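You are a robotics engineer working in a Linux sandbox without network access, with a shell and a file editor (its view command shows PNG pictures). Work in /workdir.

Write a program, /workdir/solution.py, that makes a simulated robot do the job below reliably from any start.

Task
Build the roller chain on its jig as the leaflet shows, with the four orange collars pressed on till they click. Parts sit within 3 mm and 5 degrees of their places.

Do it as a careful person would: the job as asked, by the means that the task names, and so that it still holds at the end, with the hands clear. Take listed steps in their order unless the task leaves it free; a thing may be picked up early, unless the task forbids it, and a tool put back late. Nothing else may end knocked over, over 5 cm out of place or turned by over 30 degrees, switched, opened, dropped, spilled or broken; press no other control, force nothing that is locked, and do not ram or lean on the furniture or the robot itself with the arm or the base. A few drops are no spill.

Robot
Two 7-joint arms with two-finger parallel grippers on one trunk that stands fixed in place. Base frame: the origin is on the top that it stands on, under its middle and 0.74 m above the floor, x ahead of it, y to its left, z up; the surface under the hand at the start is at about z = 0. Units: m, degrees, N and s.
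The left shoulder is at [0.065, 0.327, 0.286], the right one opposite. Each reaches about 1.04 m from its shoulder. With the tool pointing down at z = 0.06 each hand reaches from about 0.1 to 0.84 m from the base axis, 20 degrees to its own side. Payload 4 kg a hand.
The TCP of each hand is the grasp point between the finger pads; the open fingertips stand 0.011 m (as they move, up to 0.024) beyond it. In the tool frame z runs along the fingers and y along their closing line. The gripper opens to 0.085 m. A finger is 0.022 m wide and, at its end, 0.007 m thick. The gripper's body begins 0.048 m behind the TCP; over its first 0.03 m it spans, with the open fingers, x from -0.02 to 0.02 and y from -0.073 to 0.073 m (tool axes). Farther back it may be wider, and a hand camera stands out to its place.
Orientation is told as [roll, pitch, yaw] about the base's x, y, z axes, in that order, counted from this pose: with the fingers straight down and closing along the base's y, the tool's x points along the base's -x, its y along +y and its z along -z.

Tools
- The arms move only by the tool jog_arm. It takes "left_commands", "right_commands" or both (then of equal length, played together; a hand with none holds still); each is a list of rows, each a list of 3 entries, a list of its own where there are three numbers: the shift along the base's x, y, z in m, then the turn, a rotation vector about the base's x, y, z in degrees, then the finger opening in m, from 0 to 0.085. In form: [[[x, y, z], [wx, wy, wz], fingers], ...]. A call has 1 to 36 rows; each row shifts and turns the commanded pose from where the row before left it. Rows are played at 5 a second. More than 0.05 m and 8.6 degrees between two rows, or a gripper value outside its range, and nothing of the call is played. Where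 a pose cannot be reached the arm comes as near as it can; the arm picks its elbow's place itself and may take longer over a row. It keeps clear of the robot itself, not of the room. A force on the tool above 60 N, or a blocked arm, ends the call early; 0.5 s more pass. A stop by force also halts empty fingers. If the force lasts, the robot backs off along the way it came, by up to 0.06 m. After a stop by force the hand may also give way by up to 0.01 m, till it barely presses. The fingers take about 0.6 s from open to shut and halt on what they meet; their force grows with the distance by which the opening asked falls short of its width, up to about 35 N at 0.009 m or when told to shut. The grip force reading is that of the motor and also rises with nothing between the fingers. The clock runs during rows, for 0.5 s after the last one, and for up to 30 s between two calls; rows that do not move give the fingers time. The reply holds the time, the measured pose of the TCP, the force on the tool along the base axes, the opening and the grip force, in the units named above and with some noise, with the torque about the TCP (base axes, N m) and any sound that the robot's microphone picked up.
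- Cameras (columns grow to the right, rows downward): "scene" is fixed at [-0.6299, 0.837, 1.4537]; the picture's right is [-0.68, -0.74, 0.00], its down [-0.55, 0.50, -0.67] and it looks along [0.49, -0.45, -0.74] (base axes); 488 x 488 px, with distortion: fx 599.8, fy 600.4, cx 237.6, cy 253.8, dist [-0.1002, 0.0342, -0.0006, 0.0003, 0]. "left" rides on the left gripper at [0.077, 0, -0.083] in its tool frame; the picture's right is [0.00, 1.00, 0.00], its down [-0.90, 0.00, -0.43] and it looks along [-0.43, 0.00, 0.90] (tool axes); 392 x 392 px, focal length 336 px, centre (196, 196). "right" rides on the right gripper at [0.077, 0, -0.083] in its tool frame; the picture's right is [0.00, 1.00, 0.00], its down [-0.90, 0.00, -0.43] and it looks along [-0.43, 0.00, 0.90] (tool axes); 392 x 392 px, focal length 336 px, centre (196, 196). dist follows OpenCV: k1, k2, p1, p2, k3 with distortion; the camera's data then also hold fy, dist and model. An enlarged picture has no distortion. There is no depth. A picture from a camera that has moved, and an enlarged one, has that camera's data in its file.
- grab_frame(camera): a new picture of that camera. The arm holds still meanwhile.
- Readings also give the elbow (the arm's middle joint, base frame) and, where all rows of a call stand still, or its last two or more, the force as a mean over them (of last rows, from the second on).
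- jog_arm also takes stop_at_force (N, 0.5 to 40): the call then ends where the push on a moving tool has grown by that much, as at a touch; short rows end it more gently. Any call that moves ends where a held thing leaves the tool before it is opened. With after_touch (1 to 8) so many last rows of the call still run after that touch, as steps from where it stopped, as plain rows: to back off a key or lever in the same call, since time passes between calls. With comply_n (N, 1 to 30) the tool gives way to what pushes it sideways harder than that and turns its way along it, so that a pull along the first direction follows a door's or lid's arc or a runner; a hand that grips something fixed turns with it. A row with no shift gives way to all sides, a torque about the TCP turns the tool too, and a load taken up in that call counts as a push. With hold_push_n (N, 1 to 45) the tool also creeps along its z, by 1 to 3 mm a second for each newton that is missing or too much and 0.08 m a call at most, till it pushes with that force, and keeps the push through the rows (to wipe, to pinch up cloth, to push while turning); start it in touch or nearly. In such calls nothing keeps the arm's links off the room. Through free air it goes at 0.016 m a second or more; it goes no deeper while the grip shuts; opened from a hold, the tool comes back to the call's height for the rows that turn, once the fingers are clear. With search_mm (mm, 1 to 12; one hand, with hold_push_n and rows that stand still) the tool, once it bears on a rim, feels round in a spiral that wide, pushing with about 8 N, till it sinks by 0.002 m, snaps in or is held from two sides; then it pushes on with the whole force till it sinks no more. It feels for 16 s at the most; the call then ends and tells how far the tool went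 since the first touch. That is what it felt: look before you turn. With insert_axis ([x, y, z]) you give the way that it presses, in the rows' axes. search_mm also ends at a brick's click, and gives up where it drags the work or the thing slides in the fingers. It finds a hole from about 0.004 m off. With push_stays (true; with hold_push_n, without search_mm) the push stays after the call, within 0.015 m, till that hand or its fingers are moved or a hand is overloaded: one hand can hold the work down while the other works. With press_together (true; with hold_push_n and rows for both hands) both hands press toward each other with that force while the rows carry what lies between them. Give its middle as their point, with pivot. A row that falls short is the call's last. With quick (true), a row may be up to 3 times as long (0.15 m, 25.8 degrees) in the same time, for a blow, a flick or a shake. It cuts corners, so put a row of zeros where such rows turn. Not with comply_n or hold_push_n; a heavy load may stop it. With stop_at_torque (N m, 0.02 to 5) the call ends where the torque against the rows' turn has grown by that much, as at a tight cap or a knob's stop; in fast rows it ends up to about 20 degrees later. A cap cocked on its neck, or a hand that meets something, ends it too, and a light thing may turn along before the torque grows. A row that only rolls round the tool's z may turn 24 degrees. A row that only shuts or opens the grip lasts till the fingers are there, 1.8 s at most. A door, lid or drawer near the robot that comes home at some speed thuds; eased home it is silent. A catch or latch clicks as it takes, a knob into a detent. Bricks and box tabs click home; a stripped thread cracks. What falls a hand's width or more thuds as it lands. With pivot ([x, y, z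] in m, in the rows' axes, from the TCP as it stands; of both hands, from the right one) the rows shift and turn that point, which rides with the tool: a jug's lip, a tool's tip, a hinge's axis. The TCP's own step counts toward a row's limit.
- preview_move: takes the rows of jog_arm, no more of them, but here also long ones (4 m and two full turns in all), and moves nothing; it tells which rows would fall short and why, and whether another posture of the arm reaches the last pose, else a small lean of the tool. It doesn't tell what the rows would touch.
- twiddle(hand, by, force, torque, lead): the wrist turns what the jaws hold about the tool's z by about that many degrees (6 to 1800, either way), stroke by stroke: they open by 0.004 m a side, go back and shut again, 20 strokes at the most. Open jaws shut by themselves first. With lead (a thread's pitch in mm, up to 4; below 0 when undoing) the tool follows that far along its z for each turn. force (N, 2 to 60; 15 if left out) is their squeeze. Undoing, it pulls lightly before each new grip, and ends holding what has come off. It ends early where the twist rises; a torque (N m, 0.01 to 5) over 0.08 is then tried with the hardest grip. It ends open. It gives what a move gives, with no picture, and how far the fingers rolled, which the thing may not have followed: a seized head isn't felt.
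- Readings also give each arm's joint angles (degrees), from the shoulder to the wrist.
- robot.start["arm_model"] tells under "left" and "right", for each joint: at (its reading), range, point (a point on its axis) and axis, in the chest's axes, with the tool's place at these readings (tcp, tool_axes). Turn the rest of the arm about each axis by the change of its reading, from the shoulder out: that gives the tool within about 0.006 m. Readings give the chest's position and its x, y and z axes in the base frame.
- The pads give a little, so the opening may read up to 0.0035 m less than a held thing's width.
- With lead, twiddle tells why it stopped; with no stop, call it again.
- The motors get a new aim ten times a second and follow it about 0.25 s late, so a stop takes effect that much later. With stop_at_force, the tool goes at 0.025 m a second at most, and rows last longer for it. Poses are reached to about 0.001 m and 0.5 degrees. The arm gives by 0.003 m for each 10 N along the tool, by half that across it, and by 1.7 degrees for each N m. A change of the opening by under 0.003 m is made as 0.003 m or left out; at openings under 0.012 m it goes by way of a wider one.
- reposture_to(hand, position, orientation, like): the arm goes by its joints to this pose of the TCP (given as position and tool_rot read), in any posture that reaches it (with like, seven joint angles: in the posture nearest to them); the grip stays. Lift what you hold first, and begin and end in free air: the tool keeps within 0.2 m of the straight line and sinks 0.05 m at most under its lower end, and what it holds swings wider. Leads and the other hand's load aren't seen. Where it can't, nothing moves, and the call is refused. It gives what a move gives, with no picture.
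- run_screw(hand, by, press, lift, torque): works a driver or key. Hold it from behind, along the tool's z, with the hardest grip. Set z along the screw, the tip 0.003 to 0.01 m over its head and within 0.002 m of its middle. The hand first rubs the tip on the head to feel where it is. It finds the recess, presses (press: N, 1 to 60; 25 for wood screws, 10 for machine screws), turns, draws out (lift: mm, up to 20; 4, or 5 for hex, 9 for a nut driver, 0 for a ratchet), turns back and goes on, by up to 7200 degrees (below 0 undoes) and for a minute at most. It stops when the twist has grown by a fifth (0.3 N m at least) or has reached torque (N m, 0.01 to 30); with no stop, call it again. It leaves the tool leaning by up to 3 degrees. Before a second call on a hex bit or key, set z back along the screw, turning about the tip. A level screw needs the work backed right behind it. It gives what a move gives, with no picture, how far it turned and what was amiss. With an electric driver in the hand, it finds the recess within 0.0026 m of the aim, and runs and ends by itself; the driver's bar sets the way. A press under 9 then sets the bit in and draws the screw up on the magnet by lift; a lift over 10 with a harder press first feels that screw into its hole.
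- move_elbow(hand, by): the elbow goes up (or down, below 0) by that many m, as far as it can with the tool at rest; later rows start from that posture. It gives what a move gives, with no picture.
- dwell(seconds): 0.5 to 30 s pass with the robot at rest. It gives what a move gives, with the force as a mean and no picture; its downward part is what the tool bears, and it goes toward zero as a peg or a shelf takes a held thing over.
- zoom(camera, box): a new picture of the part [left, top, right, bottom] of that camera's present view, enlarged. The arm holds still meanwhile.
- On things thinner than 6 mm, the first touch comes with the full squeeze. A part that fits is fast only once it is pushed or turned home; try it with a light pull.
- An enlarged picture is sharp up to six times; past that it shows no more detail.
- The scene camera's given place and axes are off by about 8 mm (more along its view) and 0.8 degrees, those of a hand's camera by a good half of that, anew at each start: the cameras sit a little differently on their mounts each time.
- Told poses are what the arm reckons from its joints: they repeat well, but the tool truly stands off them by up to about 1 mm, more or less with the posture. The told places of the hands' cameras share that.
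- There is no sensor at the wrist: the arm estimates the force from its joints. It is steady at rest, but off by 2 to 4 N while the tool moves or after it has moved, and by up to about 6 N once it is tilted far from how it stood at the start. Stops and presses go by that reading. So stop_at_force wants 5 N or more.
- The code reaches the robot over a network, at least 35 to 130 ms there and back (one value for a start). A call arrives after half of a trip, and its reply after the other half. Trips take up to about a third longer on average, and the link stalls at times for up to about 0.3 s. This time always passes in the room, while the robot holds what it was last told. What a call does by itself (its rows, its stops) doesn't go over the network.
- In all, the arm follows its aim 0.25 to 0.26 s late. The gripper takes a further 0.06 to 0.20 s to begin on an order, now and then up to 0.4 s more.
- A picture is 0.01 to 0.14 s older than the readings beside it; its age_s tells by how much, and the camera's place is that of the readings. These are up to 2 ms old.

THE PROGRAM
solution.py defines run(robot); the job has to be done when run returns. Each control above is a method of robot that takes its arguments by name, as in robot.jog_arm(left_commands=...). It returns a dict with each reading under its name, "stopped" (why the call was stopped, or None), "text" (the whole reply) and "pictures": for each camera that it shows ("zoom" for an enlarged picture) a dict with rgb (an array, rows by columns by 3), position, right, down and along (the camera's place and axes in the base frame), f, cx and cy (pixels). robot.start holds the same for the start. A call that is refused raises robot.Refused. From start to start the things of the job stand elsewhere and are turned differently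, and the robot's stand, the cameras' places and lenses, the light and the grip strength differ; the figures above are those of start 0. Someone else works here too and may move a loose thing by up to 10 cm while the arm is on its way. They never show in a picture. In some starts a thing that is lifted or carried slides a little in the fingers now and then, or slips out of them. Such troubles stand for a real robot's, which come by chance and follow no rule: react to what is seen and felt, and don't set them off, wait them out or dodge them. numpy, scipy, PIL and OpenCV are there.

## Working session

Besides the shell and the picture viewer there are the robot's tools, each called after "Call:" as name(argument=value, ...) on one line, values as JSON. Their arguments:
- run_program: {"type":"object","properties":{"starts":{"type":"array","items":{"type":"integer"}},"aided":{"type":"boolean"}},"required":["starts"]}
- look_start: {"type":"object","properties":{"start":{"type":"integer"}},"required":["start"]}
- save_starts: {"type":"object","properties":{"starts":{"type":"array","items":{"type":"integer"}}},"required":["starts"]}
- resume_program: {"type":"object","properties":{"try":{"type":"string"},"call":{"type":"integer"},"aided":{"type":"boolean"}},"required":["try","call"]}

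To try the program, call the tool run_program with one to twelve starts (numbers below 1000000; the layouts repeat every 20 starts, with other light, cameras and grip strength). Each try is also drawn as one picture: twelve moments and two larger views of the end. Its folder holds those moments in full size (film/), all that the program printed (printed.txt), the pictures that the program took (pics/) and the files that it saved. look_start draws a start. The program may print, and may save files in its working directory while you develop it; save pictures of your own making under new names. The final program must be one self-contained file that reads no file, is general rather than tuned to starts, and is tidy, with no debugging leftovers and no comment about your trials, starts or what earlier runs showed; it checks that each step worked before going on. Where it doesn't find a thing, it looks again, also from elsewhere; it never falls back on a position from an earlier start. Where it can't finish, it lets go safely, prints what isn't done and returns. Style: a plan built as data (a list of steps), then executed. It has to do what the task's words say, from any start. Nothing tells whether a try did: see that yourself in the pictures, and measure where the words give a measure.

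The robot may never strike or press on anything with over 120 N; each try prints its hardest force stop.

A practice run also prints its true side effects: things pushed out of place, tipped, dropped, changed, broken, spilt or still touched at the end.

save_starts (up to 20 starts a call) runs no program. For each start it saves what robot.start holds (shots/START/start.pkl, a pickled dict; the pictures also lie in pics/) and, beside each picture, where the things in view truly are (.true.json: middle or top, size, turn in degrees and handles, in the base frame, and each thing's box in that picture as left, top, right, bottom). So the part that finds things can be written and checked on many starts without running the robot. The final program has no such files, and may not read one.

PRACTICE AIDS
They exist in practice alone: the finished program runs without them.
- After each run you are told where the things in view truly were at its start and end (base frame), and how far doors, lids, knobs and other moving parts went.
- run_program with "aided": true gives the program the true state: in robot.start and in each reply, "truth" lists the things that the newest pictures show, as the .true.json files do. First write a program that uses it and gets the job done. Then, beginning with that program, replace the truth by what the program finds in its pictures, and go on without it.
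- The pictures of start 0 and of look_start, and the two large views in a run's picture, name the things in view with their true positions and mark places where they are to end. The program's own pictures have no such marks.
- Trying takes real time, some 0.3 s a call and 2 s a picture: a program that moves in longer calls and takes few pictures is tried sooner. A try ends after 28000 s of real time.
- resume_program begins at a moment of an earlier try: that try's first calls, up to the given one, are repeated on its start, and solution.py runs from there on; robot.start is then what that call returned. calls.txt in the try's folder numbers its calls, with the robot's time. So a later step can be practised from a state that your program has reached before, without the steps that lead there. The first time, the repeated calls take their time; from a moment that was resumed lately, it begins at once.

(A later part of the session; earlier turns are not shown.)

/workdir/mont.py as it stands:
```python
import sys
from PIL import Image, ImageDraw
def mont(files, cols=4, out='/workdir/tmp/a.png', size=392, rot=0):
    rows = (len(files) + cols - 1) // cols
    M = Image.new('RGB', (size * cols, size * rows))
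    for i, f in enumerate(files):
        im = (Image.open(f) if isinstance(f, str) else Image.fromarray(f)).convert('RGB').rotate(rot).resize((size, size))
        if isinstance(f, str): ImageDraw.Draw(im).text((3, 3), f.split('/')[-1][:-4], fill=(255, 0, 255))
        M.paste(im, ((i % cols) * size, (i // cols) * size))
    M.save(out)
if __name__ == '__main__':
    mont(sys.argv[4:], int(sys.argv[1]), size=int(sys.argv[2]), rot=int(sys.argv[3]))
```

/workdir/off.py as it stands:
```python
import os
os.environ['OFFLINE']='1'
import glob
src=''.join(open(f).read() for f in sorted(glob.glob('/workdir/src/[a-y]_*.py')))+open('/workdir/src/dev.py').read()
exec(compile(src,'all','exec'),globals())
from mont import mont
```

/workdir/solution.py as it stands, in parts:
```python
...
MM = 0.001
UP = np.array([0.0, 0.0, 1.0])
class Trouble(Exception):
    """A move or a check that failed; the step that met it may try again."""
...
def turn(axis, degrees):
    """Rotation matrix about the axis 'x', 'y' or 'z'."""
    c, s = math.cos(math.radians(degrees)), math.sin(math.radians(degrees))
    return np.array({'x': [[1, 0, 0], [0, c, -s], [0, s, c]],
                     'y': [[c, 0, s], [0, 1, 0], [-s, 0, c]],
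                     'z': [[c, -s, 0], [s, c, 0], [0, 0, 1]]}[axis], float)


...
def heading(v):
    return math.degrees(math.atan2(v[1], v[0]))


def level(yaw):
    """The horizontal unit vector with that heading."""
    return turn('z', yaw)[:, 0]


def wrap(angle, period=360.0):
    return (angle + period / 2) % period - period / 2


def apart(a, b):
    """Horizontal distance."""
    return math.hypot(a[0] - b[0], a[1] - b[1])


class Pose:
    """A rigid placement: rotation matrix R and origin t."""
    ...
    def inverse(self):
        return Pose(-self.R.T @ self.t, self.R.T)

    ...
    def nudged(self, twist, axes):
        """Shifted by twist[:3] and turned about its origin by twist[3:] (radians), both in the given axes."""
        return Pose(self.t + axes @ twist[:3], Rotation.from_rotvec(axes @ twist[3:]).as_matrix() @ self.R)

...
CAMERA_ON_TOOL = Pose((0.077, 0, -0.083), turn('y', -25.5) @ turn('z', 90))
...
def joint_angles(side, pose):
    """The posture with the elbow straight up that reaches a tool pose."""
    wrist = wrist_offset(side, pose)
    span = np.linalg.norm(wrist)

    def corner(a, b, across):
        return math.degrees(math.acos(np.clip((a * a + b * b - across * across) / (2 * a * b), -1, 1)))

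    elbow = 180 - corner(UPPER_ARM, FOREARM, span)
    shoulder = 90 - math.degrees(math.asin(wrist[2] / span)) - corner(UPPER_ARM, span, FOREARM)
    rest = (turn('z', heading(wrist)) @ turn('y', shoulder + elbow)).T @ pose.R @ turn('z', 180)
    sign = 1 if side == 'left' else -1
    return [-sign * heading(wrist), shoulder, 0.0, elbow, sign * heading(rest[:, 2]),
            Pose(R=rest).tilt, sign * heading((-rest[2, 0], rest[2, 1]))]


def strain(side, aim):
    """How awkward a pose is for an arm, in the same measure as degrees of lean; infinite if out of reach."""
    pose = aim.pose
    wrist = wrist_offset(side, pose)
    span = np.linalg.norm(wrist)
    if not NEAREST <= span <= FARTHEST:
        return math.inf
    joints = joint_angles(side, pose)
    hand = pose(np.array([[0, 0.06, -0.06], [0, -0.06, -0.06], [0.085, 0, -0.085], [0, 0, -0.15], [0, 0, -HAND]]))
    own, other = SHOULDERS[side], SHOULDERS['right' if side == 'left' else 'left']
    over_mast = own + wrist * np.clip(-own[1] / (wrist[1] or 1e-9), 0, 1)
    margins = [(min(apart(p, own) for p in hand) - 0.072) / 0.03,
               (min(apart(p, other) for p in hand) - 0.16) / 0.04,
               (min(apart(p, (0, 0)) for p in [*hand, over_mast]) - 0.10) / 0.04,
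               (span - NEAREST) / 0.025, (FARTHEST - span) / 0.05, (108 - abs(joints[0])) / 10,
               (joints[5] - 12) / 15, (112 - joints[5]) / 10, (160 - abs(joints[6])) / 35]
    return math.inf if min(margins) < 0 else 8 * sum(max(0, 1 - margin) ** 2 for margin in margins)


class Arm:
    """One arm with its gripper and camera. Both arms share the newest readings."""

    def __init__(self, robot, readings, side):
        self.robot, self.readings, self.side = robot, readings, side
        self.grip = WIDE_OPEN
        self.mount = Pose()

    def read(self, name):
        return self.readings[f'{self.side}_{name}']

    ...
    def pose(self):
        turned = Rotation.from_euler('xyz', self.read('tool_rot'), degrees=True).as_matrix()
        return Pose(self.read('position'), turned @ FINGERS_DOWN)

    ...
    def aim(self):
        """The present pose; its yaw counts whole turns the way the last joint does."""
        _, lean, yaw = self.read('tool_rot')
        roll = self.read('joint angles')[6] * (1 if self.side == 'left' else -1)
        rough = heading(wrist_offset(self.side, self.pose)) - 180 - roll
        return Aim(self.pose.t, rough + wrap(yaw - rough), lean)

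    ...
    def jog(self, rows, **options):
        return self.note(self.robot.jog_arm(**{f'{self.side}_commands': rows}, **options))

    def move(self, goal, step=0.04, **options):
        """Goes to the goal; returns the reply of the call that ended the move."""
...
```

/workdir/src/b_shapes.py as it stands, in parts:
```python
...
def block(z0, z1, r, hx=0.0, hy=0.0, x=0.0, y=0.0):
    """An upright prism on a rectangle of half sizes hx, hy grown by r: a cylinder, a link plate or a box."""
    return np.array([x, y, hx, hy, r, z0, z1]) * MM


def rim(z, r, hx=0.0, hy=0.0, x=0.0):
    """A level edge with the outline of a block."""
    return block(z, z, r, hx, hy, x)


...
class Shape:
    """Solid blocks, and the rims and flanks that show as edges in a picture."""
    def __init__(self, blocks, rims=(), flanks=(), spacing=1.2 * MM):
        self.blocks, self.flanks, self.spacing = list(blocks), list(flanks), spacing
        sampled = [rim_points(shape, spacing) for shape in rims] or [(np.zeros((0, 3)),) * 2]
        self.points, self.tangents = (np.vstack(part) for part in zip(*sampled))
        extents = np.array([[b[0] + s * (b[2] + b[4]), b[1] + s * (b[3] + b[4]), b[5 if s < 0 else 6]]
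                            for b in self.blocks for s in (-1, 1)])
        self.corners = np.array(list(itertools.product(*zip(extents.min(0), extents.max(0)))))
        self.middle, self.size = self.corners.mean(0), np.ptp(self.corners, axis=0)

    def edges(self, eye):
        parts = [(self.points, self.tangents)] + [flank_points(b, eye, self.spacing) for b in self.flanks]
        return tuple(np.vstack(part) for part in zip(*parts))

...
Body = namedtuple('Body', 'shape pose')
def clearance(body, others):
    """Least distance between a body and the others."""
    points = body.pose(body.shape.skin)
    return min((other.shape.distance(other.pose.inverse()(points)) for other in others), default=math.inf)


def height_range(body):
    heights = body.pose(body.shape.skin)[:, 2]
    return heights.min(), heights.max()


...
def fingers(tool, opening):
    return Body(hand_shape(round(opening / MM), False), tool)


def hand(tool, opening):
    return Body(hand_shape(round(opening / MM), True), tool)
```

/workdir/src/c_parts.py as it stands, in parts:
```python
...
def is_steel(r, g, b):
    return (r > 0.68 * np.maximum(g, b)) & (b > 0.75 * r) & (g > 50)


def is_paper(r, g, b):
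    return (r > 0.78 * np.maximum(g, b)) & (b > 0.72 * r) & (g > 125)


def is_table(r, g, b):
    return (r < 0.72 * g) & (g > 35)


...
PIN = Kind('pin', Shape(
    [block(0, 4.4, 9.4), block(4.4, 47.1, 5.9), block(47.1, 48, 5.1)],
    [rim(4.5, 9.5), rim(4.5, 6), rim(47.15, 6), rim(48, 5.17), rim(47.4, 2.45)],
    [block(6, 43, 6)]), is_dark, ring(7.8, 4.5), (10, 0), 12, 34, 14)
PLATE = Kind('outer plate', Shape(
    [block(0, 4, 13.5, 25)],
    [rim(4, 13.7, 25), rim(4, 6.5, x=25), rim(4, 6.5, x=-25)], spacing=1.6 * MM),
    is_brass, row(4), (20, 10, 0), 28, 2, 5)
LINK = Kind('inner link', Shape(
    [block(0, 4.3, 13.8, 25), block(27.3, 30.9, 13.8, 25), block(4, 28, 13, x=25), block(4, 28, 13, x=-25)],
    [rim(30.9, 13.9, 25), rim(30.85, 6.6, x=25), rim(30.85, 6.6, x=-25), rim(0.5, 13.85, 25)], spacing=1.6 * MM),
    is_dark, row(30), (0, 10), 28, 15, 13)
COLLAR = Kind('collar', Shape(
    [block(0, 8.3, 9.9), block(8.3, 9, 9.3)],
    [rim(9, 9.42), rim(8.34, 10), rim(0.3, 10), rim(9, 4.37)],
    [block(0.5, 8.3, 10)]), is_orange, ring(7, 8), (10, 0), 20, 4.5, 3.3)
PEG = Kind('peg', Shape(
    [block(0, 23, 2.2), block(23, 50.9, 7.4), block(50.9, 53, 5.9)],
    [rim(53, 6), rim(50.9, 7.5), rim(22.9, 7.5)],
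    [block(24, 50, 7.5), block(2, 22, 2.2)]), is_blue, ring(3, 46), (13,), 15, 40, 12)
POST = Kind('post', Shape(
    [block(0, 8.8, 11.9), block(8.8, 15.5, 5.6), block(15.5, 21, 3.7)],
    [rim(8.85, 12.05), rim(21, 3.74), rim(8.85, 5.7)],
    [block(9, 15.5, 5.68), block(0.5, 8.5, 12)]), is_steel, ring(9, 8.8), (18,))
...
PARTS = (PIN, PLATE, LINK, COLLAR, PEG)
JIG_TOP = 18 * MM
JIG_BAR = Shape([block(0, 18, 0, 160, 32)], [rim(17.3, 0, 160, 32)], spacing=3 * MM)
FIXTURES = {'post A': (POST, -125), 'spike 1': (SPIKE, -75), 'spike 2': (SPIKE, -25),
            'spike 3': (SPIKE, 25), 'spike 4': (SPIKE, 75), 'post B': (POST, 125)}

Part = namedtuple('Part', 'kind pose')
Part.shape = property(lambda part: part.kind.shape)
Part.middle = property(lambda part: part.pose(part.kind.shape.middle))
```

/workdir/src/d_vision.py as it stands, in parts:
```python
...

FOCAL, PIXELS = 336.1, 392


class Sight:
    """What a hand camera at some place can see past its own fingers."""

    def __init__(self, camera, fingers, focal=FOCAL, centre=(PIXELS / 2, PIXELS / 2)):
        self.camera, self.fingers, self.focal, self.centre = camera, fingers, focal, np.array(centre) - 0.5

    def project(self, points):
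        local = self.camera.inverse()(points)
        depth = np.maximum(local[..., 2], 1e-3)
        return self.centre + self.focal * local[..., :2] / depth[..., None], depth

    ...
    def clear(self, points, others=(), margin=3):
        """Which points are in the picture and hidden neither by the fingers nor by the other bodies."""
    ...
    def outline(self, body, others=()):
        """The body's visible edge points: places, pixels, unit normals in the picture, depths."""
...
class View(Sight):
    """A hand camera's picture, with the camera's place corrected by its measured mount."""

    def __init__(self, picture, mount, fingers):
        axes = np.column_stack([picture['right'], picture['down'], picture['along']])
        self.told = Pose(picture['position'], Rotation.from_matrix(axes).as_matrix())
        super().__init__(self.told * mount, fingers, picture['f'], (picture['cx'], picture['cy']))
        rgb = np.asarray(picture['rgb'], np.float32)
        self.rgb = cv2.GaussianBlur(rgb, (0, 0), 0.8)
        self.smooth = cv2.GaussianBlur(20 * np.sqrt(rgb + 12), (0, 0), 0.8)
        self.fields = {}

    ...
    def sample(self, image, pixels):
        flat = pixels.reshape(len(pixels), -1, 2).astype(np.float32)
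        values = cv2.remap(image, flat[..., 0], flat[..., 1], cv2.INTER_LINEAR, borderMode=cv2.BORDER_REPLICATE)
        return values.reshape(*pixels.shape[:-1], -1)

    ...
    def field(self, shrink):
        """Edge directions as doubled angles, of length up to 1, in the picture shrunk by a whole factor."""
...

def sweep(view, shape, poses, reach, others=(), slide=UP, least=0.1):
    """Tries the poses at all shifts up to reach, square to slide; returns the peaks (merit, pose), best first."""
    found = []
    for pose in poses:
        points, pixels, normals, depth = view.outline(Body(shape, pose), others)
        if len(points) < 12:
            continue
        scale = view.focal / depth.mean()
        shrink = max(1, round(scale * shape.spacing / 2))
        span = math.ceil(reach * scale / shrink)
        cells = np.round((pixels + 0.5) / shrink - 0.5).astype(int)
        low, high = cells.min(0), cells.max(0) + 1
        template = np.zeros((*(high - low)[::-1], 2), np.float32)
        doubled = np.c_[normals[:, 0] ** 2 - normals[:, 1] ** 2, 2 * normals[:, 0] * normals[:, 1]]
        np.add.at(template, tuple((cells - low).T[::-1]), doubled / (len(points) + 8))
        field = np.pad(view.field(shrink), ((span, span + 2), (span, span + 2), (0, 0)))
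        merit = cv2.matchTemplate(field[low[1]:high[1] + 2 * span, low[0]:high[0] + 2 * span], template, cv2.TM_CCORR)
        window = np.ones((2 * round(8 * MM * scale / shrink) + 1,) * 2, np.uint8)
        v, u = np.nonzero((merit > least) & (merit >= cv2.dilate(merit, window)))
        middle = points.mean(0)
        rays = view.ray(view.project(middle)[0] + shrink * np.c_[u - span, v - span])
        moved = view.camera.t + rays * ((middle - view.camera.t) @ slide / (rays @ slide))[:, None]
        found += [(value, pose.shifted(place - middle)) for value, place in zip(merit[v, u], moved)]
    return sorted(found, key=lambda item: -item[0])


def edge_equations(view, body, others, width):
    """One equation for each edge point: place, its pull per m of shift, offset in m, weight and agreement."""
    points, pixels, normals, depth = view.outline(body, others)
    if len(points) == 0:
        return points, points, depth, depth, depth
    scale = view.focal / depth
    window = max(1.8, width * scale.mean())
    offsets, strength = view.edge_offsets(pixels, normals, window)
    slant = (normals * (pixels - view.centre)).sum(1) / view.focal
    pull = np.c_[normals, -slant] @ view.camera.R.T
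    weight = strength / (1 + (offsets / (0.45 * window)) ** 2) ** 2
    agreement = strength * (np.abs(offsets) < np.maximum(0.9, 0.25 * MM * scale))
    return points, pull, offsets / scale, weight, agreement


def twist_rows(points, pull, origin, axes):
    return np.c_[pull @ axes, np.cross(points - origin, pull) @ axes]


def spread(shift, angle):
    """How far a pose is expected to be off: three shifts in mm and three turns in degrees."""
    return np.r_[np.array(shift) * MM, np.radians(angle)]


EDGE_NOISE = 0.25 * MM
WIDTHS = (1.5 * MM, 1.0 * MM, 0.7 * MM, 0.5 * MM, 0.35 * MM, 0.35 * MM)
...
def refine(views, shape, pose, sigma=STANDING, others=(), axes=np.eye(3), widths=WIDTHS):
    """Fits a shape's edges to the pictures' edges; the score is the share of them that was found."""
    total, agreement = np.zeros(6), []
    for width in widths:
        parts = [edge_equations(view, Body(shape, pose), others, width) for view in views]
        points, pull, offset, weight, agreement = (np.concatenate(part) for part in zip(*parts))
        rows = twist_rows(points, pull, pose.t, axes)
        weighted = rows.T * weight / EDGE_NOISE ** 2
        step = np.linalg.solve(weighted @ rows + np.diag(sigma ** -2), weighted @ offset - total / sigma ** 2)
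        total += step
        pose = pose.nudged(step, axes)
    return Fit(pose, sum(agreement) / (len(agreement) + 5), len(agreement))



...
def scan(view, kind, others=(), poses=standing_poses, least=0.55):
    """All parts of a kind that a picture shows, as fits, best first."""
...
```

```bash
cd /workdir && python3 - <<'E'
s=open('src/d_vision.py').read()
old=s[s.index("    def __init__(self, picture, mount, fingers):"):s.index("        rgb = np.asarray(picture['rgb'], np.float32)")]
new='''    def __init__(self, picture, mount, tcp, opening):
        axes = np.column_stack([picture['right'], picture['down'], picture['along']])
        self.tool = Pose(tcp, Rotation.from_matrix(axes).as_matrix() @ CAMERA_ON_TOOL.R.T)
        super().__init__(self.tool, mount, opening, picture['f'], (picture['cx'], picture['cy']))
'''
s=s.replace(old,new)
old=s[s.index("    def __init__(self, camera, fingers, focal"):s.index("    def project(")]
new='''    def __init__(self, tool, mount, opening, focal=FOCAL, centre=(PIXELS / 2, PIXELS / 2)):
        self.tool, self.fingers = tool, fingers(tool, opening)
        self.focal, self.centre = focal, np.array(centre) - 0.5
        self.set_mount(mount)

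    def set_mount(self, mount):
        """Places the camera: the mount is how it sits off its nominal place on the tool."""
        self.camera = self.tool * CAMERA_ON_TOOL * mount

'''
s=s.replace(old,new)
s=s.replace("        self.tool = Pose(tcp, Rot","        tool = Pose(tcp, Rot").replace("super().__init__(self.tool, mount","super().__init__(tool, mount")
s=s.replace("FOCAL, PIXELS = 336.1, 392","FOCAL, PIXELS = 336.1, 392\nCAMERA_ON_TOOL = Pose((0.077, 0, -0.083), turn('y', -25.5) @ turn('z', 90))")
s=s.replace('''"""A hand camera's picture, with the camera's place corrected by its measured mount."""''','''"""A hand camera's picture."""''')
s=s.replace("    agreement = strength * (np.abs(offsets) < np.maximum(0.9, 0.25 * MM * scale))\n",
"    aligned = (view.sample(view.field(1), pixels + offsets[:, None] * normals) * doubled(normals)).sum(1) > 0.05\n    agreement = strength * aligned * (np.abs(offsets) < np.maximum(0.9, 0.3 * MM * scale))\n")
s=s.replace("        doubled = np.c_[normals[:, 0] ** 2 - normals[:, 1] ** 2, 2 * normals[:, 0] * normals[:, 1]]\n","").replace("doubled / (len(points) + 8)","doubled(normals) / (len(points) + 8)")
s=s.replace("def sweep(",'''def doubled(normals):
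    return np.c_[normals[:, 0] ** 2 - normals[:, 1] ** 2, 2 * normals[:, 0] * normals[:, 1]]


def sweep(''')
s+='''

def locate(views, shape, poses, reach, sigma, others=(), axes=np.eye(3)):
    """The best fit that begins near one of the poses; the last view is the one that is searched."""
    starts = [pose for _, pose in sweep(views[-1], shape, poses, reach, others, axes[:, 2])[:3]] + poses[:1]
    fits = [refine(views, shape, pose, sigma, others, axes) for pose in starts]
    return max(fits, key=lambda fit: fit.score)


def find_stand(views):
    """The leaflet on its stand, as two bodies, from the corners of the paper that the views show on the table."""
    x, y = np.mgrid[0.1:0.8:0.005, -0.6:0.9:0.005]
    grid = np.c_[x.ravel(), y.ravel(), np.zeros(x.size)]
    paper, table = np.zeros((2, len(grid)), bool)
    for view in views:
        seen = view.clear(grid)
        colours = view.colours(grid[seen])
        paper[seen] |= is_paper(*colours)
        table[seen] |= is_table(*colours)
    mask = (paper & ~table).reshape(x.shape).astype(np.uint8)
    mask = cv2.morphologyEx(mask, cv2.MORPH_CLOSE, np.ones((3, 3), np.uint8))
    mask = cv2.morphologyEx(mask, cv2.MORPH_OPEN, np.ones((3, 3), np.uint8))
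    count, labels = cv2.connectedComponents(mask)
    best, stand = 0.08, []
    for label in range(1, count):
        cells = grid[labels.ravel() == label]
        left, right = (cells[np.argmax(side * cells[:, 1] - cells[:, 0])] for side in (1, -1))
        if len(cells) > 200 and abs(apart(left, right) - STAND_WIDTH) < best:
            best = abs(apart(left, right) - STAND_WIDTH)
            foot = Pose((left + right) / 2, turn('z', heading(left - right) - 90))
            stand = [Body(STAND_FACE, foot * Pose(R=turn('y', -STAND_SLANT))), Body(STAND_BACK, foot)]
    return stand


def jig_parts(pose):
    """The posts and spikes of a jig whose middle stands on the table at that pose."""
    return {name: Part(kind, pose * Pose((along * MM, 0, JIG_TOP))) for name, (kind, along) in FIXTURES.items()}


def find_jig(views):
    """The jig, as the pair of posts that has the right distance and the bar beneath it; None if there is none."""
    posts = [(fit, view) for view in views for fit in scan(view, POST)]
    best, jig = 0.0, None
    for (a, view_a), (b, view_b) in itertools.combinations(posts, 2):
        if abs(apart(a.pose.t, b.pose.t) - 0.25) < 0.02:
            pose = Pose((a.pose.t + b.pose.t) / 2 * (1, 1, 0), turn('z', heading(a.pose.t - b.pose.t)))
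            line = pose(np.array([[x, 0, 18] for x in range(-150, 151, 10)]) * MM)
            steel = np.concatenate([is_steel(*view.colours(line[view.clear(line)])) for view in (view_a, view_b)])
            merit = (a.score + b.score) * steel.mean() ** 2
            if steel.mean() > 0.5 and merit > best:
                best, jig = merit, pose
    return jig


def calibrate(views, jig):
    """The camera's mount and the jig's pose, from views of the jig that were taken with the nominal mount."""
    heights = [jig.shifted(z * MM * UP) for z in (0, -5, 5, -10, 10)]
    loose = spread((10, 10, 10), (0.1, 0.1, 3))
    seen = [locate([view], JIG_PEGS, heights, 0.025, loose).pose for view in views]
    sigma = np.r_[spread((20, 20, 0.3), (0.01, 0.01, 3)), spread((8, 8, 8), (0.6, 0.6, 0.6))]
    mount, total = Pose(), np.zeros(12)
    for width in (0.5 * MM,) * 2 + WIDTHS:
        normal, target, scores = np.diag(sigma ** -2), -total / sigma ** 2, []
        for view, apparent in zip(views, seen):
            points, pull, offset, weight, agreement = edge_equations(view, Body(JIG_PEGS, apparent), (), width)
            offset = offset + (pull * (points - (jig * apparent.inverse())(points))).sum(1)
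            rows = np.c_[twist_rows(points, pull, jig.t, np.eye(3)),
                         -twist_rows(points, pull, view.camera.t, view.tool.R @ CAMERA_ON_TOOL.R)]
            weighted = rows.T * weight / EDGE_NOISE ** 2
            normal, target = normal + weighted @ rows, target + weighted @ offset
            scores.append(sum(agreement) / (len(agreement) + 5))
        step = np.linalg.solve(normal, target)
        total += step
        jig, mount = jig.nudged(step[:6], np.eye(3)), mount.nudged(step[6:], np.eye(3))
        for view in views:
            view.set_mount(mount)
        seen = [jig] * len(views)
    return mount, jig, scores
'''
open('src/d_vision.py','w').write(s)

s=open('src/c_parts.py').read()
s=s.replace("\nPart = namedtuple",'''JIG_PEGS = Shape.of([(kind.shape, (along * MM, 0, JIG_TOP)) for kind, along in FIXTURES.values()])

STAND_WIDTH, STAND_SLANT = 0.42, 55
STAND_FACE = Shape([block(-12, 0, 0, 150, 212, x=150)])
STAND_BACK = Shape([block(0, 245, 0, 15, 212, x=185), block(0, 10, 0, 100, 212, x=100)])

Part = namedtuple''')
s=s.replace('JIG_BAR = Shape([block(0, 18, 0, 160, 32)], [rim(17.3, 0, 160, 32)], spacing=3 * MM)','JIG_BAR = Shape([block(0, 18, 0, 160, 32)])')
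open('src/c_parts.py','w').write(s)

s=open('src/b_shapes.py').read()
s=s.replace("        self.blocks, self.flanks, self.spacing = list(blocks), list(flanks), spacing\n","        self.blocks, self.rims, self.flanks, self.spacing = list(blocks), list(rims), list(flanks), spacing\n")
s=s.replace("    def edges(self, eye):",'''    @classmethod
    def of(cls, members):
        """One shape made of several, each given with its place."""
        return cls(*([item + (x, y, 0, 0, 0, z, z) for shape, (x, y, z) in members for item in getattr(shape, name)]
                     for name in ('blocks', 'rims', 'flanks')), spacing=0.8 * MM)

    def edges(self, eye):''')
open('src/b_shapes.py','w').write(s)
E
cat > src/e_arm.py <<'E'


# ---------------------------------------------------------------- arms

SHOULDERS = {'left': np.array([0.06, 0.33, 0.286]), 'right': np.array([0.06, -0.33, 0.286])}
OUTWARD = {'left': 1, 'right': -1}
UPPER_ARM, FOREARM, HAND = 0.4208, 0.3144, 0.3095
NEAREST, FARTHEST = 0.252, 0.715
FINGERS_DOWN = np.diag([-1.0, 1.0, -1.0])
WIDE_OPEN = 0.085
HAND_POINTS = np.array([[0, 0.06, -0.06], [0, -0.06, -0.06], [0.085, 0, -0.085], [0, 0, -0.15], [0, 0, -HAND]])


class Aim(namedtuple('Aim', 'position yaw lean roll', defaults=(0.0, 0.0))):
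    """A tool pose. The lean is about the closing line; if it is positive the camera is on the high side."""

    @classmethod
    def of(cls, pose):
        turned = pose.R @ FINGERS_DOWN
        return cls(pose.t, pose.yaw + 180, -math.degrees(math.asin(turned[2, 0])), heading(turned[2, :0:-1]))

    @property
    def pose(self):
        return Pose(self.position, turn('z', self.yaw) @ turn('y', self.lean) @ turn('x', self.roll) @ FINGERS_DOWN)

    def shifted(self, by):
        return self._replace(position=self.position + by)

    def raised(self, by):
        return self.shifted(by * UP)

    def at_height(self, z):
        return self.raised(z - self.position[2])


def difference(start, goal):
    """The shift and the rotation vector that lead from one pose to another."""
    return goal.t - start.t, Rotation.from_matrix(goal.R @ start.R.T).as_rotvec(degrees=True)


def wrist_offset(side, pose):
    return pose.t - HAND * pose.R[:, 2] - SHOULDERS[side]


def joint_angles(side, pose):
    """The posture with the elbow straight up that reaches a tool pose."""
    wrist = wrist_offset(side, pose)
    span = np.linalg.norm(wrist)

    def corner(a, b, across):
        return math.degrees(math.acos(max(-1, min(1, (a * a + b * b - across * across) / (2 * a * b)))))

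    elbow = 180 - corner(UPPER_ARM, FOREARM, span)
    shoulder = 90 - math.degrees(math.asin(wrist[2] / span)) - corner(UPPER_ARM, span, FOREARM)
    rest = (turn('z', heading(wrist)) @ turn('y', shoulder + elbow)).T @ pose.R @ turn('z', 180)
    sign = OUTWARD[side]
    return [-sign * heading(wrist), shoulder, 0.0, elbow, sign * heading(rest[:, 2]),
            Pose(R=rest).tilt, sign * heading((-rest[2, 0], rest[2, 1]))]


def strain(side, aim):
    """How awkward a pose is for an arm, in the same measure as degrees of lean; infinite if out of reach."""
    pose = aim.pose
    wrist = wrist_offset(side, pose)
    span = np.linalg.norm(wrist)
    if not NEAREST <= span <= FARTHEST:
        return math.inf
    joints = joint_angles(side, pose)
    points, own = pose(HAND_POINTS), SHOULDERS[side]
    over_mast = own + wrist * max(0, min(1, -own[1] / (wrist[1] or 1e-9)))
    margins = [(min(apart(p, own) for p in points) - 0.072) / 0.03,
               (min(apart(p, own * (1, -1, 1)) for p in points) - 0.16) / 0.04,
               (min(apart(p, (0, 0)) for p in [*points, over_mast]) - 0.10) / 0.04,
               (span - NEAREST) / 0.025, (FARTHEST - span) / 0.05, (108 - abs(joints[0])) / 10,
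               (joints[5] - 12) / 15, (114 - joints[5]) / 10, (160 - abs(joints[6])) / 35]
    return math.inf if min(margins) < 0 else 8 * sum(max(0, 1 - margin) ** 2 for margin in margins)


class Arm:
    """One arm with its gripper and camera. Both arms share the newest readings."""

    def __init__(self, robot, readings, side):
        self.robot, self.readings, self.side = robot, readings, side
        self.grip = WIDE_OPEN
        self.mount = Pose()
        self.aim = self.measured

    def read(self, name):
        return self.readings[f'{self.side}_{name}']

    @property
    def measured(self):
        roll, lean, yaw = self.read('tool_rot')
        return Aim(np.array(self.read('position')), yaw, lean, roll)

    def miss(self, aim):
        """How far the tool is from an aim; a degree counts as a millimetre."""
        shift, twist = difference(self.measured.pose, aim.pose)
        return max(np.linalg.norm(shift), np.linalg.norm(twist) * MM)

    def unwound(self, aim, last_joint=None):
        """The same pose, with a yaw that counts whole turns the way the last joint does."""
        if last_joint is None:
            last_joint = joint_angles(self.side, aim.pose)[6]
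        rough = heading(wrist_offset(self.side, aim.pose)) - 180 - OUTWARD[self.side] * last_joint
        return aim._replace(yaw=rough + wrap(aim.yaw - rough))

    def path(self, goals, step, swing=7.5):
        """Aims through the goals, bent round the zone that is too near the shoulder and the last joint's stop."""
        aims = [self.unwound(self.aim, self.read('joint angles')[6])]
        for goal in goals:
            start, goal = aims[-1], self.unwound(goal)
            distance = np.linalg.norm(goal.position - start.position)
            count = max(1, math.ceil(max(distance / step, math.dist(start[1:], goal[1:]) / swing) - 1e-6))
            for share in np.arange(1, count) / count:
                aim = Aim(*(a + share * (b - a) for a, b in zip(start, goal)))
                if apart(start.position, goal.position) > 0.02 or abs(goal.yaw - start.yaw) > 20:
                    wrist = wrist_offset(self.side, aim.pose)
                    lacking = math.sqrt(max(0, NEAREST ** 2 - wrist[2] ** 2)) - math.hypot(*wrist[:2])
                    aim = aim.shifted(max(0, lacking) * level(heading(wrist)))
                    aim = aim._replace(yaw=np.clip(aim.yaw, heading(wrist) - 355, heading(wrist) - 5))
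                aims.append(aim)
            aims.append(goal)
        return aims[1:]

    def rows(self, aims, rest=0):
        rows, last = [], self.aim.pose
        for aim in aims:
            shift, twist = difference(last, aim.pose)
            parts = 1 + int(max(np.linalg.norm(shift) / 0.048, np.linalg.norm(twist) / 8.4))
            rows += [[(shift / parts).tolist(), (twist / parts).tolist(), self.grip]] * parts
            last = aim.pose
        return rows + [[[0, 0, 0], [0, 0, 0], self.grip]] * rest

    def note(self, reply):
        self.readings.update((key, value) for key, value in reply.items() if key != 'pictures')
        return reply

    def follow(self, aims, rest=3, **options):
        """Plays the aims and rests for so many rows; returns the reply of the call that ended the move."""
        rows = self.rows(aims, rest)
        for first in range(0, len(rows), 36):
            reply = self.note(self.robot.jog_arm(**{f'{self.side}_commands': rows[first:first + 36]}, **options))
            if reply['stopped']:
                self.aim = self.measured
                return reply
        self.aim = aims[-1] if aims else self.aim
        return reply

    def go(self, *goals, step=0.03, within=2 * MM):
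        """Moves freely through the goals and makes sure that the tool has come to the last."""
        aims = self.path(goals, step)
        for _ in range(3):
            reply = self.follow(aims)
            if reply['stopped']:
                raise Trouble(f'the {self.side} arm was stopped: {reply["stopped"]}')
            if self.miss(goals[-1]) < within:
                return
            log('   miss', mm(self.miss(goals[-1])), self.measured, goals[-1])  #dev
            self.aim = self.measured
            aims = self.path(goals[-1:], step)
        if self.miss(goals[-1]) > 2 * MM:
            raise Trouble(f'the {self.side} arm does not reach its place')

    def reposture(self, aim):
        self.note(self.robot.reposture_to(hand=self.side, position=aim.position.tolist(),
                                          orientation=[aim.roll, aim.lean, wrap(aim.yaw)],
                                          like=joint_angles(self.side, aim.pose)))
        self.aim = self.measured

    def set_grip(self, opening):
        self.grip = float(opening)
        return self.follow([], rest=3)

    def sight(self, aim):
        return Sight(aim.pose, self.mount, self.read('opening'))

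    def picture(self, left=0, top=0, side=PIXELS):
        """A new view of a square part of what the camera sees."""
        if side == PIXELS:
            picture = self.robot.grab_frame(camera=self.side)['pictures'][self.side]
        else:
            picture = self.robot.zoom(camera=self.side, box=[left, top, left + side, top + side])['pictures']['zoom']
        return View(picture, self.mount, self.read('position'), self.read('opening'))

    def look_at(self, bodies, margin):
        """A new view, enlarged to hold the bodies with a margin round them."""
        sight = self.sight(self.measured)
        pixels, depth = sight.project(np.vstack([body.pose(body.shape.skin) for body in bodies]))
        border = FOCAL * margin / depth[:, None].clip(0.03)
        low, high = (pixels - border).min(0).clip(0, PIXELS), (pixels + border).max(0).clip(0, PIXELS)
        side = int(np.clip((high - low).max(), 72, PIXELS))
        return self.picture(*(int(v) for v in np.clip((low + high - side) / 2, 0, PIXELS - side)), side)

    def quarters(self):
        """Four enlarged, overlapping views that cover all that the camera sees."""
        return [self.picture(left, top, 232) for left in (0, PIXELS - 232) for top in (0, PIXELS - 232)]
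E
cat > src/f_job.py <<'E'


# ---------------------------------------------------------------- the bench

HIGH = 0.34
PARKS = {side: Aim(np.array([0.33, sign * 0.58, HIGH]), -120 if sign > 0 else -210) for side, sign in OUTWARD.items()}
SURVEYS = [[('right', 0.33, 0.0), ('right', 0.33, -0.3), ('left', 0.33, 0.3), ('left', 0.33, 0.6)],
           [('right', 0.25, 0.1), ('right', 0.25, -0.15), ('right', 0.25, -0.45), ('right', 0.48, -0.4),
            ('right', 0.48, -0.1), ('left', 0.25, 0.45), ('left', 0.22, 0.7), ('left', 0.48, 0.55),
            ('left', 0.48, 0.25)]]


class Bench:
    """The two arms and what is known of the things round them."""

    def __init__(self, robot):
        readings = dict(robot.start)
        self.arms = {side: Arm(robot, readings, side) for side in SHOULDERS}
        self.arm = None
        self.jig = None
        self.stand = []
        self.loose = []
        self.built = {}
        self.held = None

    @property
    def fixed(self):
        """The stand, the jig and all that is on the jig."""
        return [*self.stand, *([Body(JIG_BAR, self.jig)] if self.jig else []), *self.built.values()]

    def use(self, side):
        """Makes an arm the working one; the other goes out of its way."""
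        if self.arm and self.arm.side != side:
            self.travel(PARKS[self.arm.side])
        self.arm = self.arms[side]

    def travel(self, goal):
        """Takes the working hand to a goal, over the parts and round the stand."""
        arm, load = self.arm, [Body(self.held.shape, self.held.pose)] if self.held else []
        carried = [hand(Pose(), arm.read('opening')), *load]

        def bodies(aim):
            return [Body(body.shape, aim.pose * body.pose) for body in carried]

        def cruising(aim, z):
            return aim.raised(max(0, z - min(height_range(body)[0] for body in bodies(aim))))

        def room(aims):
            return min(clearance(body, self.stand) for aim in aims for body in bodies(aim))

        top = max([0.066] + [height_range(part)[1] for part in self.built.values()]) + 0.018
        if not self.stand:
            top = HIGH - 0.03
        start, end = cruising(arm.aim, top), cruising(goal, top)
        routes = [[start, end]]
        for lane in (0.30, 0.26, 0.22):
            ways = [aim.shifted((min(0, lane - aim.position[0]), 0, 0)) for aim in (start, end)]
            routes += [[start, ways[0], end], [start, ways[1], end], [start, *ways, end]]
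        routes.append([cruising(arm.aim, HIGH - 0.03), cruising(goal, HIGH - 0.03)])
        wanted = min(0.025, room([start, end]) - 0.002)
        route = next((route for route in routes if room(arm.path(route, 0.03)) >= wanted), routes[-1])
        if route is not routes[0]: log('   route', next(k for k, r in enumerate(routes) if r is route), mm(wanted))  #dev
        arm.go(*route, goal, step=0.03 if load else 0.045, within=3 * MM)

    def overhead(self, x, y, z):
        """The easiest aim at which the working camera looks down on a place from that height."""
        aims = [Aim.of(Aim(np.zeros(3), yaw, lean).pose) for yaw in range(0, 360, 30) for lean in (25.5, 15, 5)]
        aims = [aim.shifted(z * UP + (x, y, 0) - aim.pose(CAMERA_ON_TOOL.t)) for aim in aims]
        return min(aims, key=lambda aim: strain(self.arm.side, aim) - 0.3 * aim.lean + 3 * abs(level(aim.yaw)[0])
                   + 0.005 * abs(wrap(aim.yaw - self.arm.aim.yaw)))

    def survey(self, stops):
        """Enlarged views from high over the stops, each with the side that took it."""
        views = []
        for side, x, y in stops:
            self.use(side)
            self.arm.grip = WIDE_OPEN
            self.travel(self.overhead(x, y, HIGH + 0.115))
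            views += [(side, view) for view in self.arm.quarters()]
        return views

    def note_parts(self, views, kinds=PARTS):
        """Adds the loose parts that the views show and that are not known yet."""
        found = [(fit, kind) for view in views for kind in kinds for fit in scan(view, kind, self.stand)]
        for fit, kind in sorted(found, key=lambda item: -item[0].score):
            part = Part(kind, fit.pose)
            known = [other for other in [*self.loose, *self.built.values()] if other.kind is kind]
            if all(apart(part.middle, other.middle) > 0.02 for other in known):
                self.loose.append(part)
                log('   found', kind.name, mm(part.pose.t), round(part.pose.yaw), round(fit.score, 2), truth_of(part))  #dev

    def calibrate(self, side):
        """Measures how a camera sits on its hand, by looking at one end of the jig from several sides."""
        self.use(side)
        ends = [(self.jig * Pose((sign * 0.1, 0, 0))).t for sign in (1, -1)]

        def options(end):
            wishes = [(yaw, 0, 0.105) for yaw in range(0, 360, 45)]
            wishes += [(yaw, lean, z) for yaw in (-90, 180) for lean, z in ((-15, 0.1), (20, 0.2))]
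            aims = [Aim(end + z * UP, self.jig.yaw % 180 + 90 + yaw, lean) for yaw, lean, z in wishes]
            return [aim for aim in aims if strain(side, aim) < 8 and clearance(hand(aim.pose, WIDE_OPEN), self.stand) > 0.02]

        end = max(ends, key=lambda end: len(options(end)) - apart(end, SHOULDERS[side]))
        fixtures = [part for part in jig_parts(self.jig).values() if apart(part.pose.t, end) < 0.03]
        aims, views = sorted(options(end), key=lambda aim: self.arm.unwound(aim).yaw), []
        for aim in aims:
            self.travel(aim)
            views.append(self.arm.look_at(fixtures, 0.012 if aim.position[2] < 0.15 else 0.06))
        self.arm.mount, jig, scores = calibrate(views, self.jig)
        log('mount', side, mm(self.arm.mount.t), Rotation.from_matrix(self.arm.mount.R).as_rotvec(degrees=True), 'jig', mm(jig.t), round(jig.yaw, 2), np.round(scores, 2))  #dev
        if np.median(scores) < 0.5:
            raise Trouble(f'the {side} camera does not show the jig clearly')
        self.jig = jig

    def prepare(self):
        """Finds the stand, the jig and the parts, and calibrates both cameras."""
        for arm in self.arms.values():
            arm.go(arm.aim.at_height(HIGH + 0.03), step=0.045, within=0.02)
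        for side, arm in self.arms.items():
            arm.reposture(PARKS[side])
        views = []
        for stops in SURVEYS:
            views += self.survey(stops)
            self.stand, self.jig = (find([view for _, view in views]) for find in (find_stand, find_jig))
            if self.stand and self.jig:
                break
        else:
            raise Trouble("the jig or the leaflet's stand is nowhere to be seen")
        log('jig', mm(self.jig.t), self.jig.yaw, 'stand', mm(self.stand[1].pose.t), self.stand[1].pose.yaw)  #dev
        for side in ('right', 'left'):
            self.calibrate(side)
        for side, view in views:
            view.set_mount(self.arms[side].mount)
        self.stand = find_stand([view for _, view in views]) or self.stand
        self.built = jig_parts(self.jig)
        self.note_parts([view for _, view in views])
E
cat > src/dev.py <<'E'


# ================= development hooks =================
import pickle, os, sys, time
np.set_printoptions(precision=4, suppress=True, linewidth=200)
_LOG = open('log.txt', 'w') if os.environ.get('OFFLINE') is None else sys.stdout
_N = {'call': 0, 'view': 0, 'clock': 0, 'truth': None}
def log(*a):
    print(f"[c{_N['call']:<4d} v{_N['view']:<3d} {_N['clock']:6.1f}]", *a, file=_LOG); _LOG.flush()
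def mm(v): return np.round(np.array(v) * 1000, 1).tolist()
Aim.__repr__ = lambda a: f'<{mm(a.position)} y{wrap(a.yaw):.1f} l{a.lean:.1f} r{a.roll:.1f}>'
NAME = {PIN: 'chain pin', PLATE: 'outer plate', LINK: 'inner link', COLLAR: 'snap collar', PEG: 'carrier peg'}
def truth_of(part):
    ts = [t for t in _N['truth'] or [] if t['name'] == NAME.get(part.kind)]
    if not ts: return ''
    t = min(ts, key=lambda t: np.linalg.norm(part.middle - t['centre']))
    return f"err{mm(part.middle - t['centre'])} tilt {t['tilt']}"
class Spy:
    def __init__(s, robot): s.r = robot; s.start = robot.start; s.Refused = robot.Refused; _N['truth'] = robot.start.get('truth')
    def __getattr__(s, name):
        def call(**kw):
            _N['call'] += 1
            r = getattr(s.r, name)(**kw)
            _N['clock'] = r.get('clock', _N['clock'])
            if r.get('truth'): _N['truth'] = r['truth']
            extra = [l for l in r['text'].split('\n') if l and not l.startswith(('left_', 'right_', 'left joints', 'right joints', 'chest', 'clock', 'every row', 'pictures'))]
            if name not in ('zoom', 'grab_frame') and (extra or r['stopped']): log('   >', name, r['stopped'], '|', ' / '.join(extra)[:400])
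            return r
        return call
_view_init = View.__init__
def _spy_view(self, picture, mount, tcp, opening):
    _view_init(self, picture, mount, tcp, opening)
    self.raw = np.asarray(picture['rgb']); self.n = _N['view']; _N['view'] += 1
    if os.environ.get('OFFLINE') is None:
        ok, png = cv2.imencode('.png', self.raw)
        pickle.dump(dict(pic={k: v for k, v in picture.items() if k != 'rgb'}, png=png, mount=(mount.t, mount.R), tcp=tcp, opening=opening, call=_N['call'], truth=_N['truth']), open(f'v{self.n:03d}.pkl', 'wb'))
View.__init__ = _spy_view
def load_view(run, n, mount=None):
    d = pickle.load(open(f'{run}/v{n:03d}.pkl', 'rb'))
    v = View(dict(d['pic'], rgb=cv2.imdecode(d['png'], cv2.IMREAD_UNCHANGED)), mount or Pose(*d['mount']), d['tcp'], d['opening'])
    v.n = n; v.call = d['call']; v.truth = d['truth']
    return v
def overlay(view, bodies=(), others=(), k=2):
    im = cv2.resize(view.raw.astype(np.uint8), None, fx=k, fy=k, interpolation=cv2.INTER_CUBIC)
    for b in bodies:
        for u, v in view.outline(b, [o for o in list(bodies) + list(others) if o is not b])[1]:
            cv2.circle(im, (int(((u + .5) * k - .5) * 16), int(((v + .5) * k - .5) * 16)), 14, (255, 0, 255), -1, cv2.LINE_AA, 4)
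    cv2.putText(im, str(view.n), (4, 22), 0, 0.8, (255, 0, 0), 2)
    return im
E
cat > body.py <<'E'
def run(robot):
    robot = Spy(robot)
    b = Bench(robot)
    t = time.process_time()
    b.prepare()
    log('cpu', time.process_time() - t)
    print([sum(p.kind is k for p in b.loose) for k in PARTS])
E
cat > mk.sh <<'E'
#!/bin/sh
cd /workdir && cat src/[a-y]_*.py src/dev.py ${1:-body.py} > solution.py && python3 -m py_compile solution.py && echo built
E
chmod +x mk.sh && ./mk.sh && python3 - <<'E'
exec(open('/workdir/off.py').read())
for a in [Aim(np.zeros(3),30,20,5),Aim(np.zeros(3),-150,-40,-7)]: print(a,Aim.of(a.pose))
for s in SHOULDERS: print(strain(s,PARKS[s]),joint_angles(s,PARKS[s].pose))
class R: start=pickle.load(open('shots/0/start.pkl','rb'))
b=Bench(R)
for stops in SURVEYS:
  for side,x,y in stops:
    b.arm=b.arms[side]; a=b.overhead(x,y,HIGH+.115); print(side,x,y,a,strain(side,a))
print(len(hand(Pose(),0.03).shape.skin))
E
```

```text
built
<[0.0, 0.0, 0.0] y30.0 l20.0 r5.0> <[0.0, 0.0, 0.0] y30.0 l20.0 r5.0>
<[0.0, 0.0, 0.0] y-150.0 l-40.0 r-7.0> <[0.0, 0.0, 0.0] y-150.0 l-40.0 r-7.0>
0 [-42.79740183823419, 7.937956779486676, 0.0, 91.81657196888153, 0.0, 80.24547125163178, -17.202598161765838]
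0 [-42.79740183823419, 7.937956779486676, 0.0, 91.81657196888153, -0.0, 80.24547125163178, 12.797401838234185]
right 0.33 0.0 <[330.0, -33.8, 346.9] y-90.0 l25.5 r0.0> 0
right 0.33 -0.3 <[330.0, -333.8, 346.9] y-90.0 l25.5 r0.0> 0
left 0.33 0.3 <[330.0, 333.8, 346.9] y90.0 l25.5 r0.0> 0
left 0.33 0.6 <[330.0, 566.2, 346.9] y-90.0 l25.5 r0.0> 0
right 0.25 0.1 <[250.0, 66.2, 346.9] y-90.0 l25.5 r0.0> 0
right 0.25 -0.15 <[250.0, -183.8, 346.9] y-90.0 l25.5 r0.0> 0
right 0.25 -0.45 <[250.0, -416.2, 346.9] y90.0 l25.5 r0.0> 0
right 0.48 -0.4 <[480.0, -366.2, 346.9] y90.0 l25.5 r0.0> 0
right 0.48 -0.1 <[480.0, -133.8, 346.9] y-90.0 l25.5 r0.0> 0
left 0.25 0.45 <[250.0, 416.2, 346.9] y-90.0 l25.5 r0.0> 0
left 0.22 0.7 <[220.0, 666.2, 346.9] y-90.0 l25.5 r0.0> 0
left 0.48 0.55 <[480.0, 516.2, 346.9] y-90.0 l25.5 r0.0> 0
left 0.48 0.25 <[480.0, 283.8, 346.9] y90.0 l25.5 r0.0> 0
3332
```

Call:
run_program(starts=[0,19,3], aided=true)

```text
start 0: the program ran to its end; ended at 134 s after 73 calls; force stops 0; side effects: none; picture: runs/013_start0/film.png
truly, at the start (base frame, m): chain jig middle [0.27, 0.12, 0.019], turned -90.0 degrees; chain pin middle [0.403, 0.509, 0.034], turned -85.0 degrees; chain pin middle [0.408, 0.458, 0.034], turned -15.0 degrees; chain pin middle [0.412, 0.406, 0.034], turned 55.0 degrees; chain pin middle [0.417, 0.354, 0.034], turned 125.0 degrees; carrier peg middle [0.467, 0.472, 0.04], turned 95.0 degrees; carrier peg middle [0.473, 0.402, 0.04], turned 95.0 degrees; outer plate middle [0.153, -0.155, 0.022], turned -89.0 degrees; outer plate middle [0.154, -0.267, 0.022], turned -89.0 degrees; outer plate middle [0.213, -0.154, 0.022], turned -89.0 degrees; outer plate middle [0.214, -0.266, 0.022], turned -89.0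 degrees; inner link middle [0.445, -0.002, 0.015], turned -116.0 degrees; inner link middle [0.31, -0.247, 0.015], turned -86.0 degrees; inner link middle [0.418, -0.162, 0.015], turned -128.0 degrees; snap collar middle [0.349, 0.505, 0.015], turned 95.0 degrees; snap collar middle [0.353, 0.453, 0.015], turned 95.0 degrees
truly, at the end (base frame, m): chain jig middle [0.27, 0.12, 0.019], turned -90.0 degrees; chain pin middle [0.403, 0.509, 0.034], turned -85.0 degrees; chain pin middle [0.408, 0.458, 0.034], turned -15.0 degrees; chain pin middle [0.412, 0.406, 0.034], turned 55.0 degrees; chain pin middle [0.417, 0.354, 0.034], turned 125.0 degrees; carrier peg middle [0.467, 0.472, 0.04], turned 95.0 degrees; carrier peg middle [0.473, 0.402, 0.04], turned 95.0 degrees; outer plate middle [0.153, -0.155, 0.022], turned -89.0 degrees; outer plate middle [0.154, -0.267, 0.022], turned -89.0 degrees; outer plate middle [0.213, -0.154, 0.022], turned -89.0 degrees; outer plate middle [0.214, -0.266, 0.022], turned -89.0 degrees; inner link middle [0.445, -0.002, 0.015], turned -116.0 degrees; inner link middle [0.31, -0.247, 0.015], turned -86.0 degrees; inner link middle [0.418, -0.162, 0.015], turned -128.0 degrees; snap collar middle [0.349, 0.505, 0.015], turned 95.0 degrees; snap collar middle [0.353, 0.453, 0.015], turned 95.0 degrees
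[4, 4, 4, 4, 2]

start 19: the program ran to its end; ended at 108 s after 63 calls; force stops 0; side effects: none; picture: runs/013_start19/film.png
truly, at the start (base frame, m): chain jig middle [0.27, 0.32, 0.019], turned -90.0 degrees; chain pin middle [0.208, 0.718, 0.034], turned -75.0 degrees; chain pin middle [0.222, 0.668, 0.034], turned -5.0 degrees; chain pin middle [0.236, 0.618, 0.034], turned 65.0 degrees; chain pin middle [0.25, 0.568, 0.034], turned 135.0 degrees; carrier peg middle [0.278, 0.693, 0.04], turned 105.0 degrees; carrier peg middle [0.296, 0.625, 0.04], turned 105.0 degrees; outer plate middle [0.198, 0.041, 0.022], turned -112.0 degrees; outer plate middle [0.157, -0.063, 0.022], turned -112.0 degrees; outer plate middle [0.254, 0.019, 0.022], turned -112.0 degrees; outer plate middle [0.213, -0.085, 0.022], turned -112.0 degrees; inner link middle [0.437, 0.154, 0.015], turned -98.0 degrees; inner link middle [0.365, -0.105, 0.015], turned -121.0 degrees; inner link middle [0.36, 0.045, 0.015], turned -119.0 degrees; snap collar middle [0.155, 0.704, 0.015], turned 105.0 degrees; snap collar middle [0.169, 0.654, 0.015], turned 105.0 degrees
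truly, at the end (base frame, m): chain jig middle [0.27, 0.32, 0.019], turned -90.0 degrees; chain pin middle [0.208, 0.718, 0.034], turned -75.0 degrees; chain pin middle [0.222, 0.668, 0.034], turned -5.0 degrees; chain pin middle [0.236, 0.618, 0.034], turned 65.0 degrees; chain pin middle [0.25, 0.568, 0.034], turned 135.0 degrees; carrier peg middle [0.278, 0.693, 0.04], turned 105.0 degrees; carrier peg middle [0.296, 0.625, 0.04], turned 105.0 degrees; outer plate middle [0.198, 0.041, 0.022], turned -112.0 degrees; outer plate middle [0.157, -0.063, 0.022], turned -112.0 degrees; outer plate middle [0.254, 0.019, 0.022], turned -112.0 degrees; outer plate middle [0.213, -0.085, 0.022], turned -112.0 degrees; inner link middle [0.437, 0.154, 0.015], turned -98.0 degrees; inner link middle [0.365, -0.105, 0.015], turned -121.0 degrees; snap collar middle [0.155, 0.704, 0.015], turned 105.0 degrees; snap collar middle [0.169, 0.654, 0.015], turned 105.0 degrees; snap collar middle [0.183, 0.604, 0.015], turned 105.0 degrees
[4, 4, 5, 4, 2]

start 3: the program ran to its end; ended at 122 s after 72 calls; force stops 0; side effects: none; picture: runs/013_start3/film.png
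truly, at the start (base frame, m): chain jig middle [0.27, 0.02, 0.019], turned -90.0 degrees; chain pin middle [0.245, 0.454, 0.034], turned -67.0 degrees; chain pin middle [0.265, 0.406, 0.034], turned 3.0 degrees; chain pin middle [0.285, 0.358, 0.034], turned 73.0 degrees; chain pin middle [0.305, 0.31, 0.034], turned 143.0 degrees; carrier peg middle [0.317, 0.437, 0.04], turned 113.0 degrees; carrier peg middle [0.344, 0.373, 0.04], turned 113.0 degrees; outer plate middle [0.184, -0.226, 0.022], turned -101.0 degrees; outer plate middle [0.163, -0.336, 0.022], turned -101.0 degrees; outer plate middle [0.243, -0.237, 0.022], turned -101.0 degrees; outer plate middle [0.222, -0.347, 0.022], turned -101.0 degrees; inner link middle [0.357, -0.225, 0.015], turned -106.0 degrees; inner link middle [0.522, -0.229, 0.015], turned -73.0 degrees; inner link middle [0.395, -0.342, 0.015], turned -60.0 degrees; snap collar middle [0.194, 0.432, 0.015], turned 113.0 degrees; snap collar middle [0.214, 0.385, 0.015], turned 113.0 degrees
truly, at the end (base frame, m): chain jig middle [0.27, 0.02, 0.019], turned -90.0 degrees; chain pin middle [0.305, 0.31, 0.034], turned 143.0 degrees; carrier peg middle [0.344, 0.373, 0.04], turned 113.0 degrees; outer plate middle [0.184, -0.226, 0.022], turned -101.0 degrees; outer plate middle [0.163, -0.336, 0.022], turned -101.0 degrees; outer plate middle [0.243, -0.237, 0.022], turned -101.0 degrees; outer plate middle [0.222, -0.347, 0.022], turned -101.0 degrees; inner link middle [0.357, -0.225, 0.015], turned -106.0 degrees; inner link middle [0.522, -0.229, 0.015], turned -73.0 degrees; inner link middle [0.395, -0.342, 0.015], turned -60.0 degrees; snap collar middle [0.234, 0.337, 0.015], turned 113.0 degrees; snap collar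 middle [0.255, 0.289, 0.015], turned 113.0 degrees; pin board middle [0.275, 0.382, 0.018], turned -67.0 degrees; setting ring middle [0.37, -0.605, 0.009], turned -115.0 degrees; setting ring middle [0.27, -0.62, 0.009], turned -65.0 degrees; setting ring middle [0.35, -0.51, 0.009], turned -40.0 degrees
[4, 6, 3, 4, 2]
```

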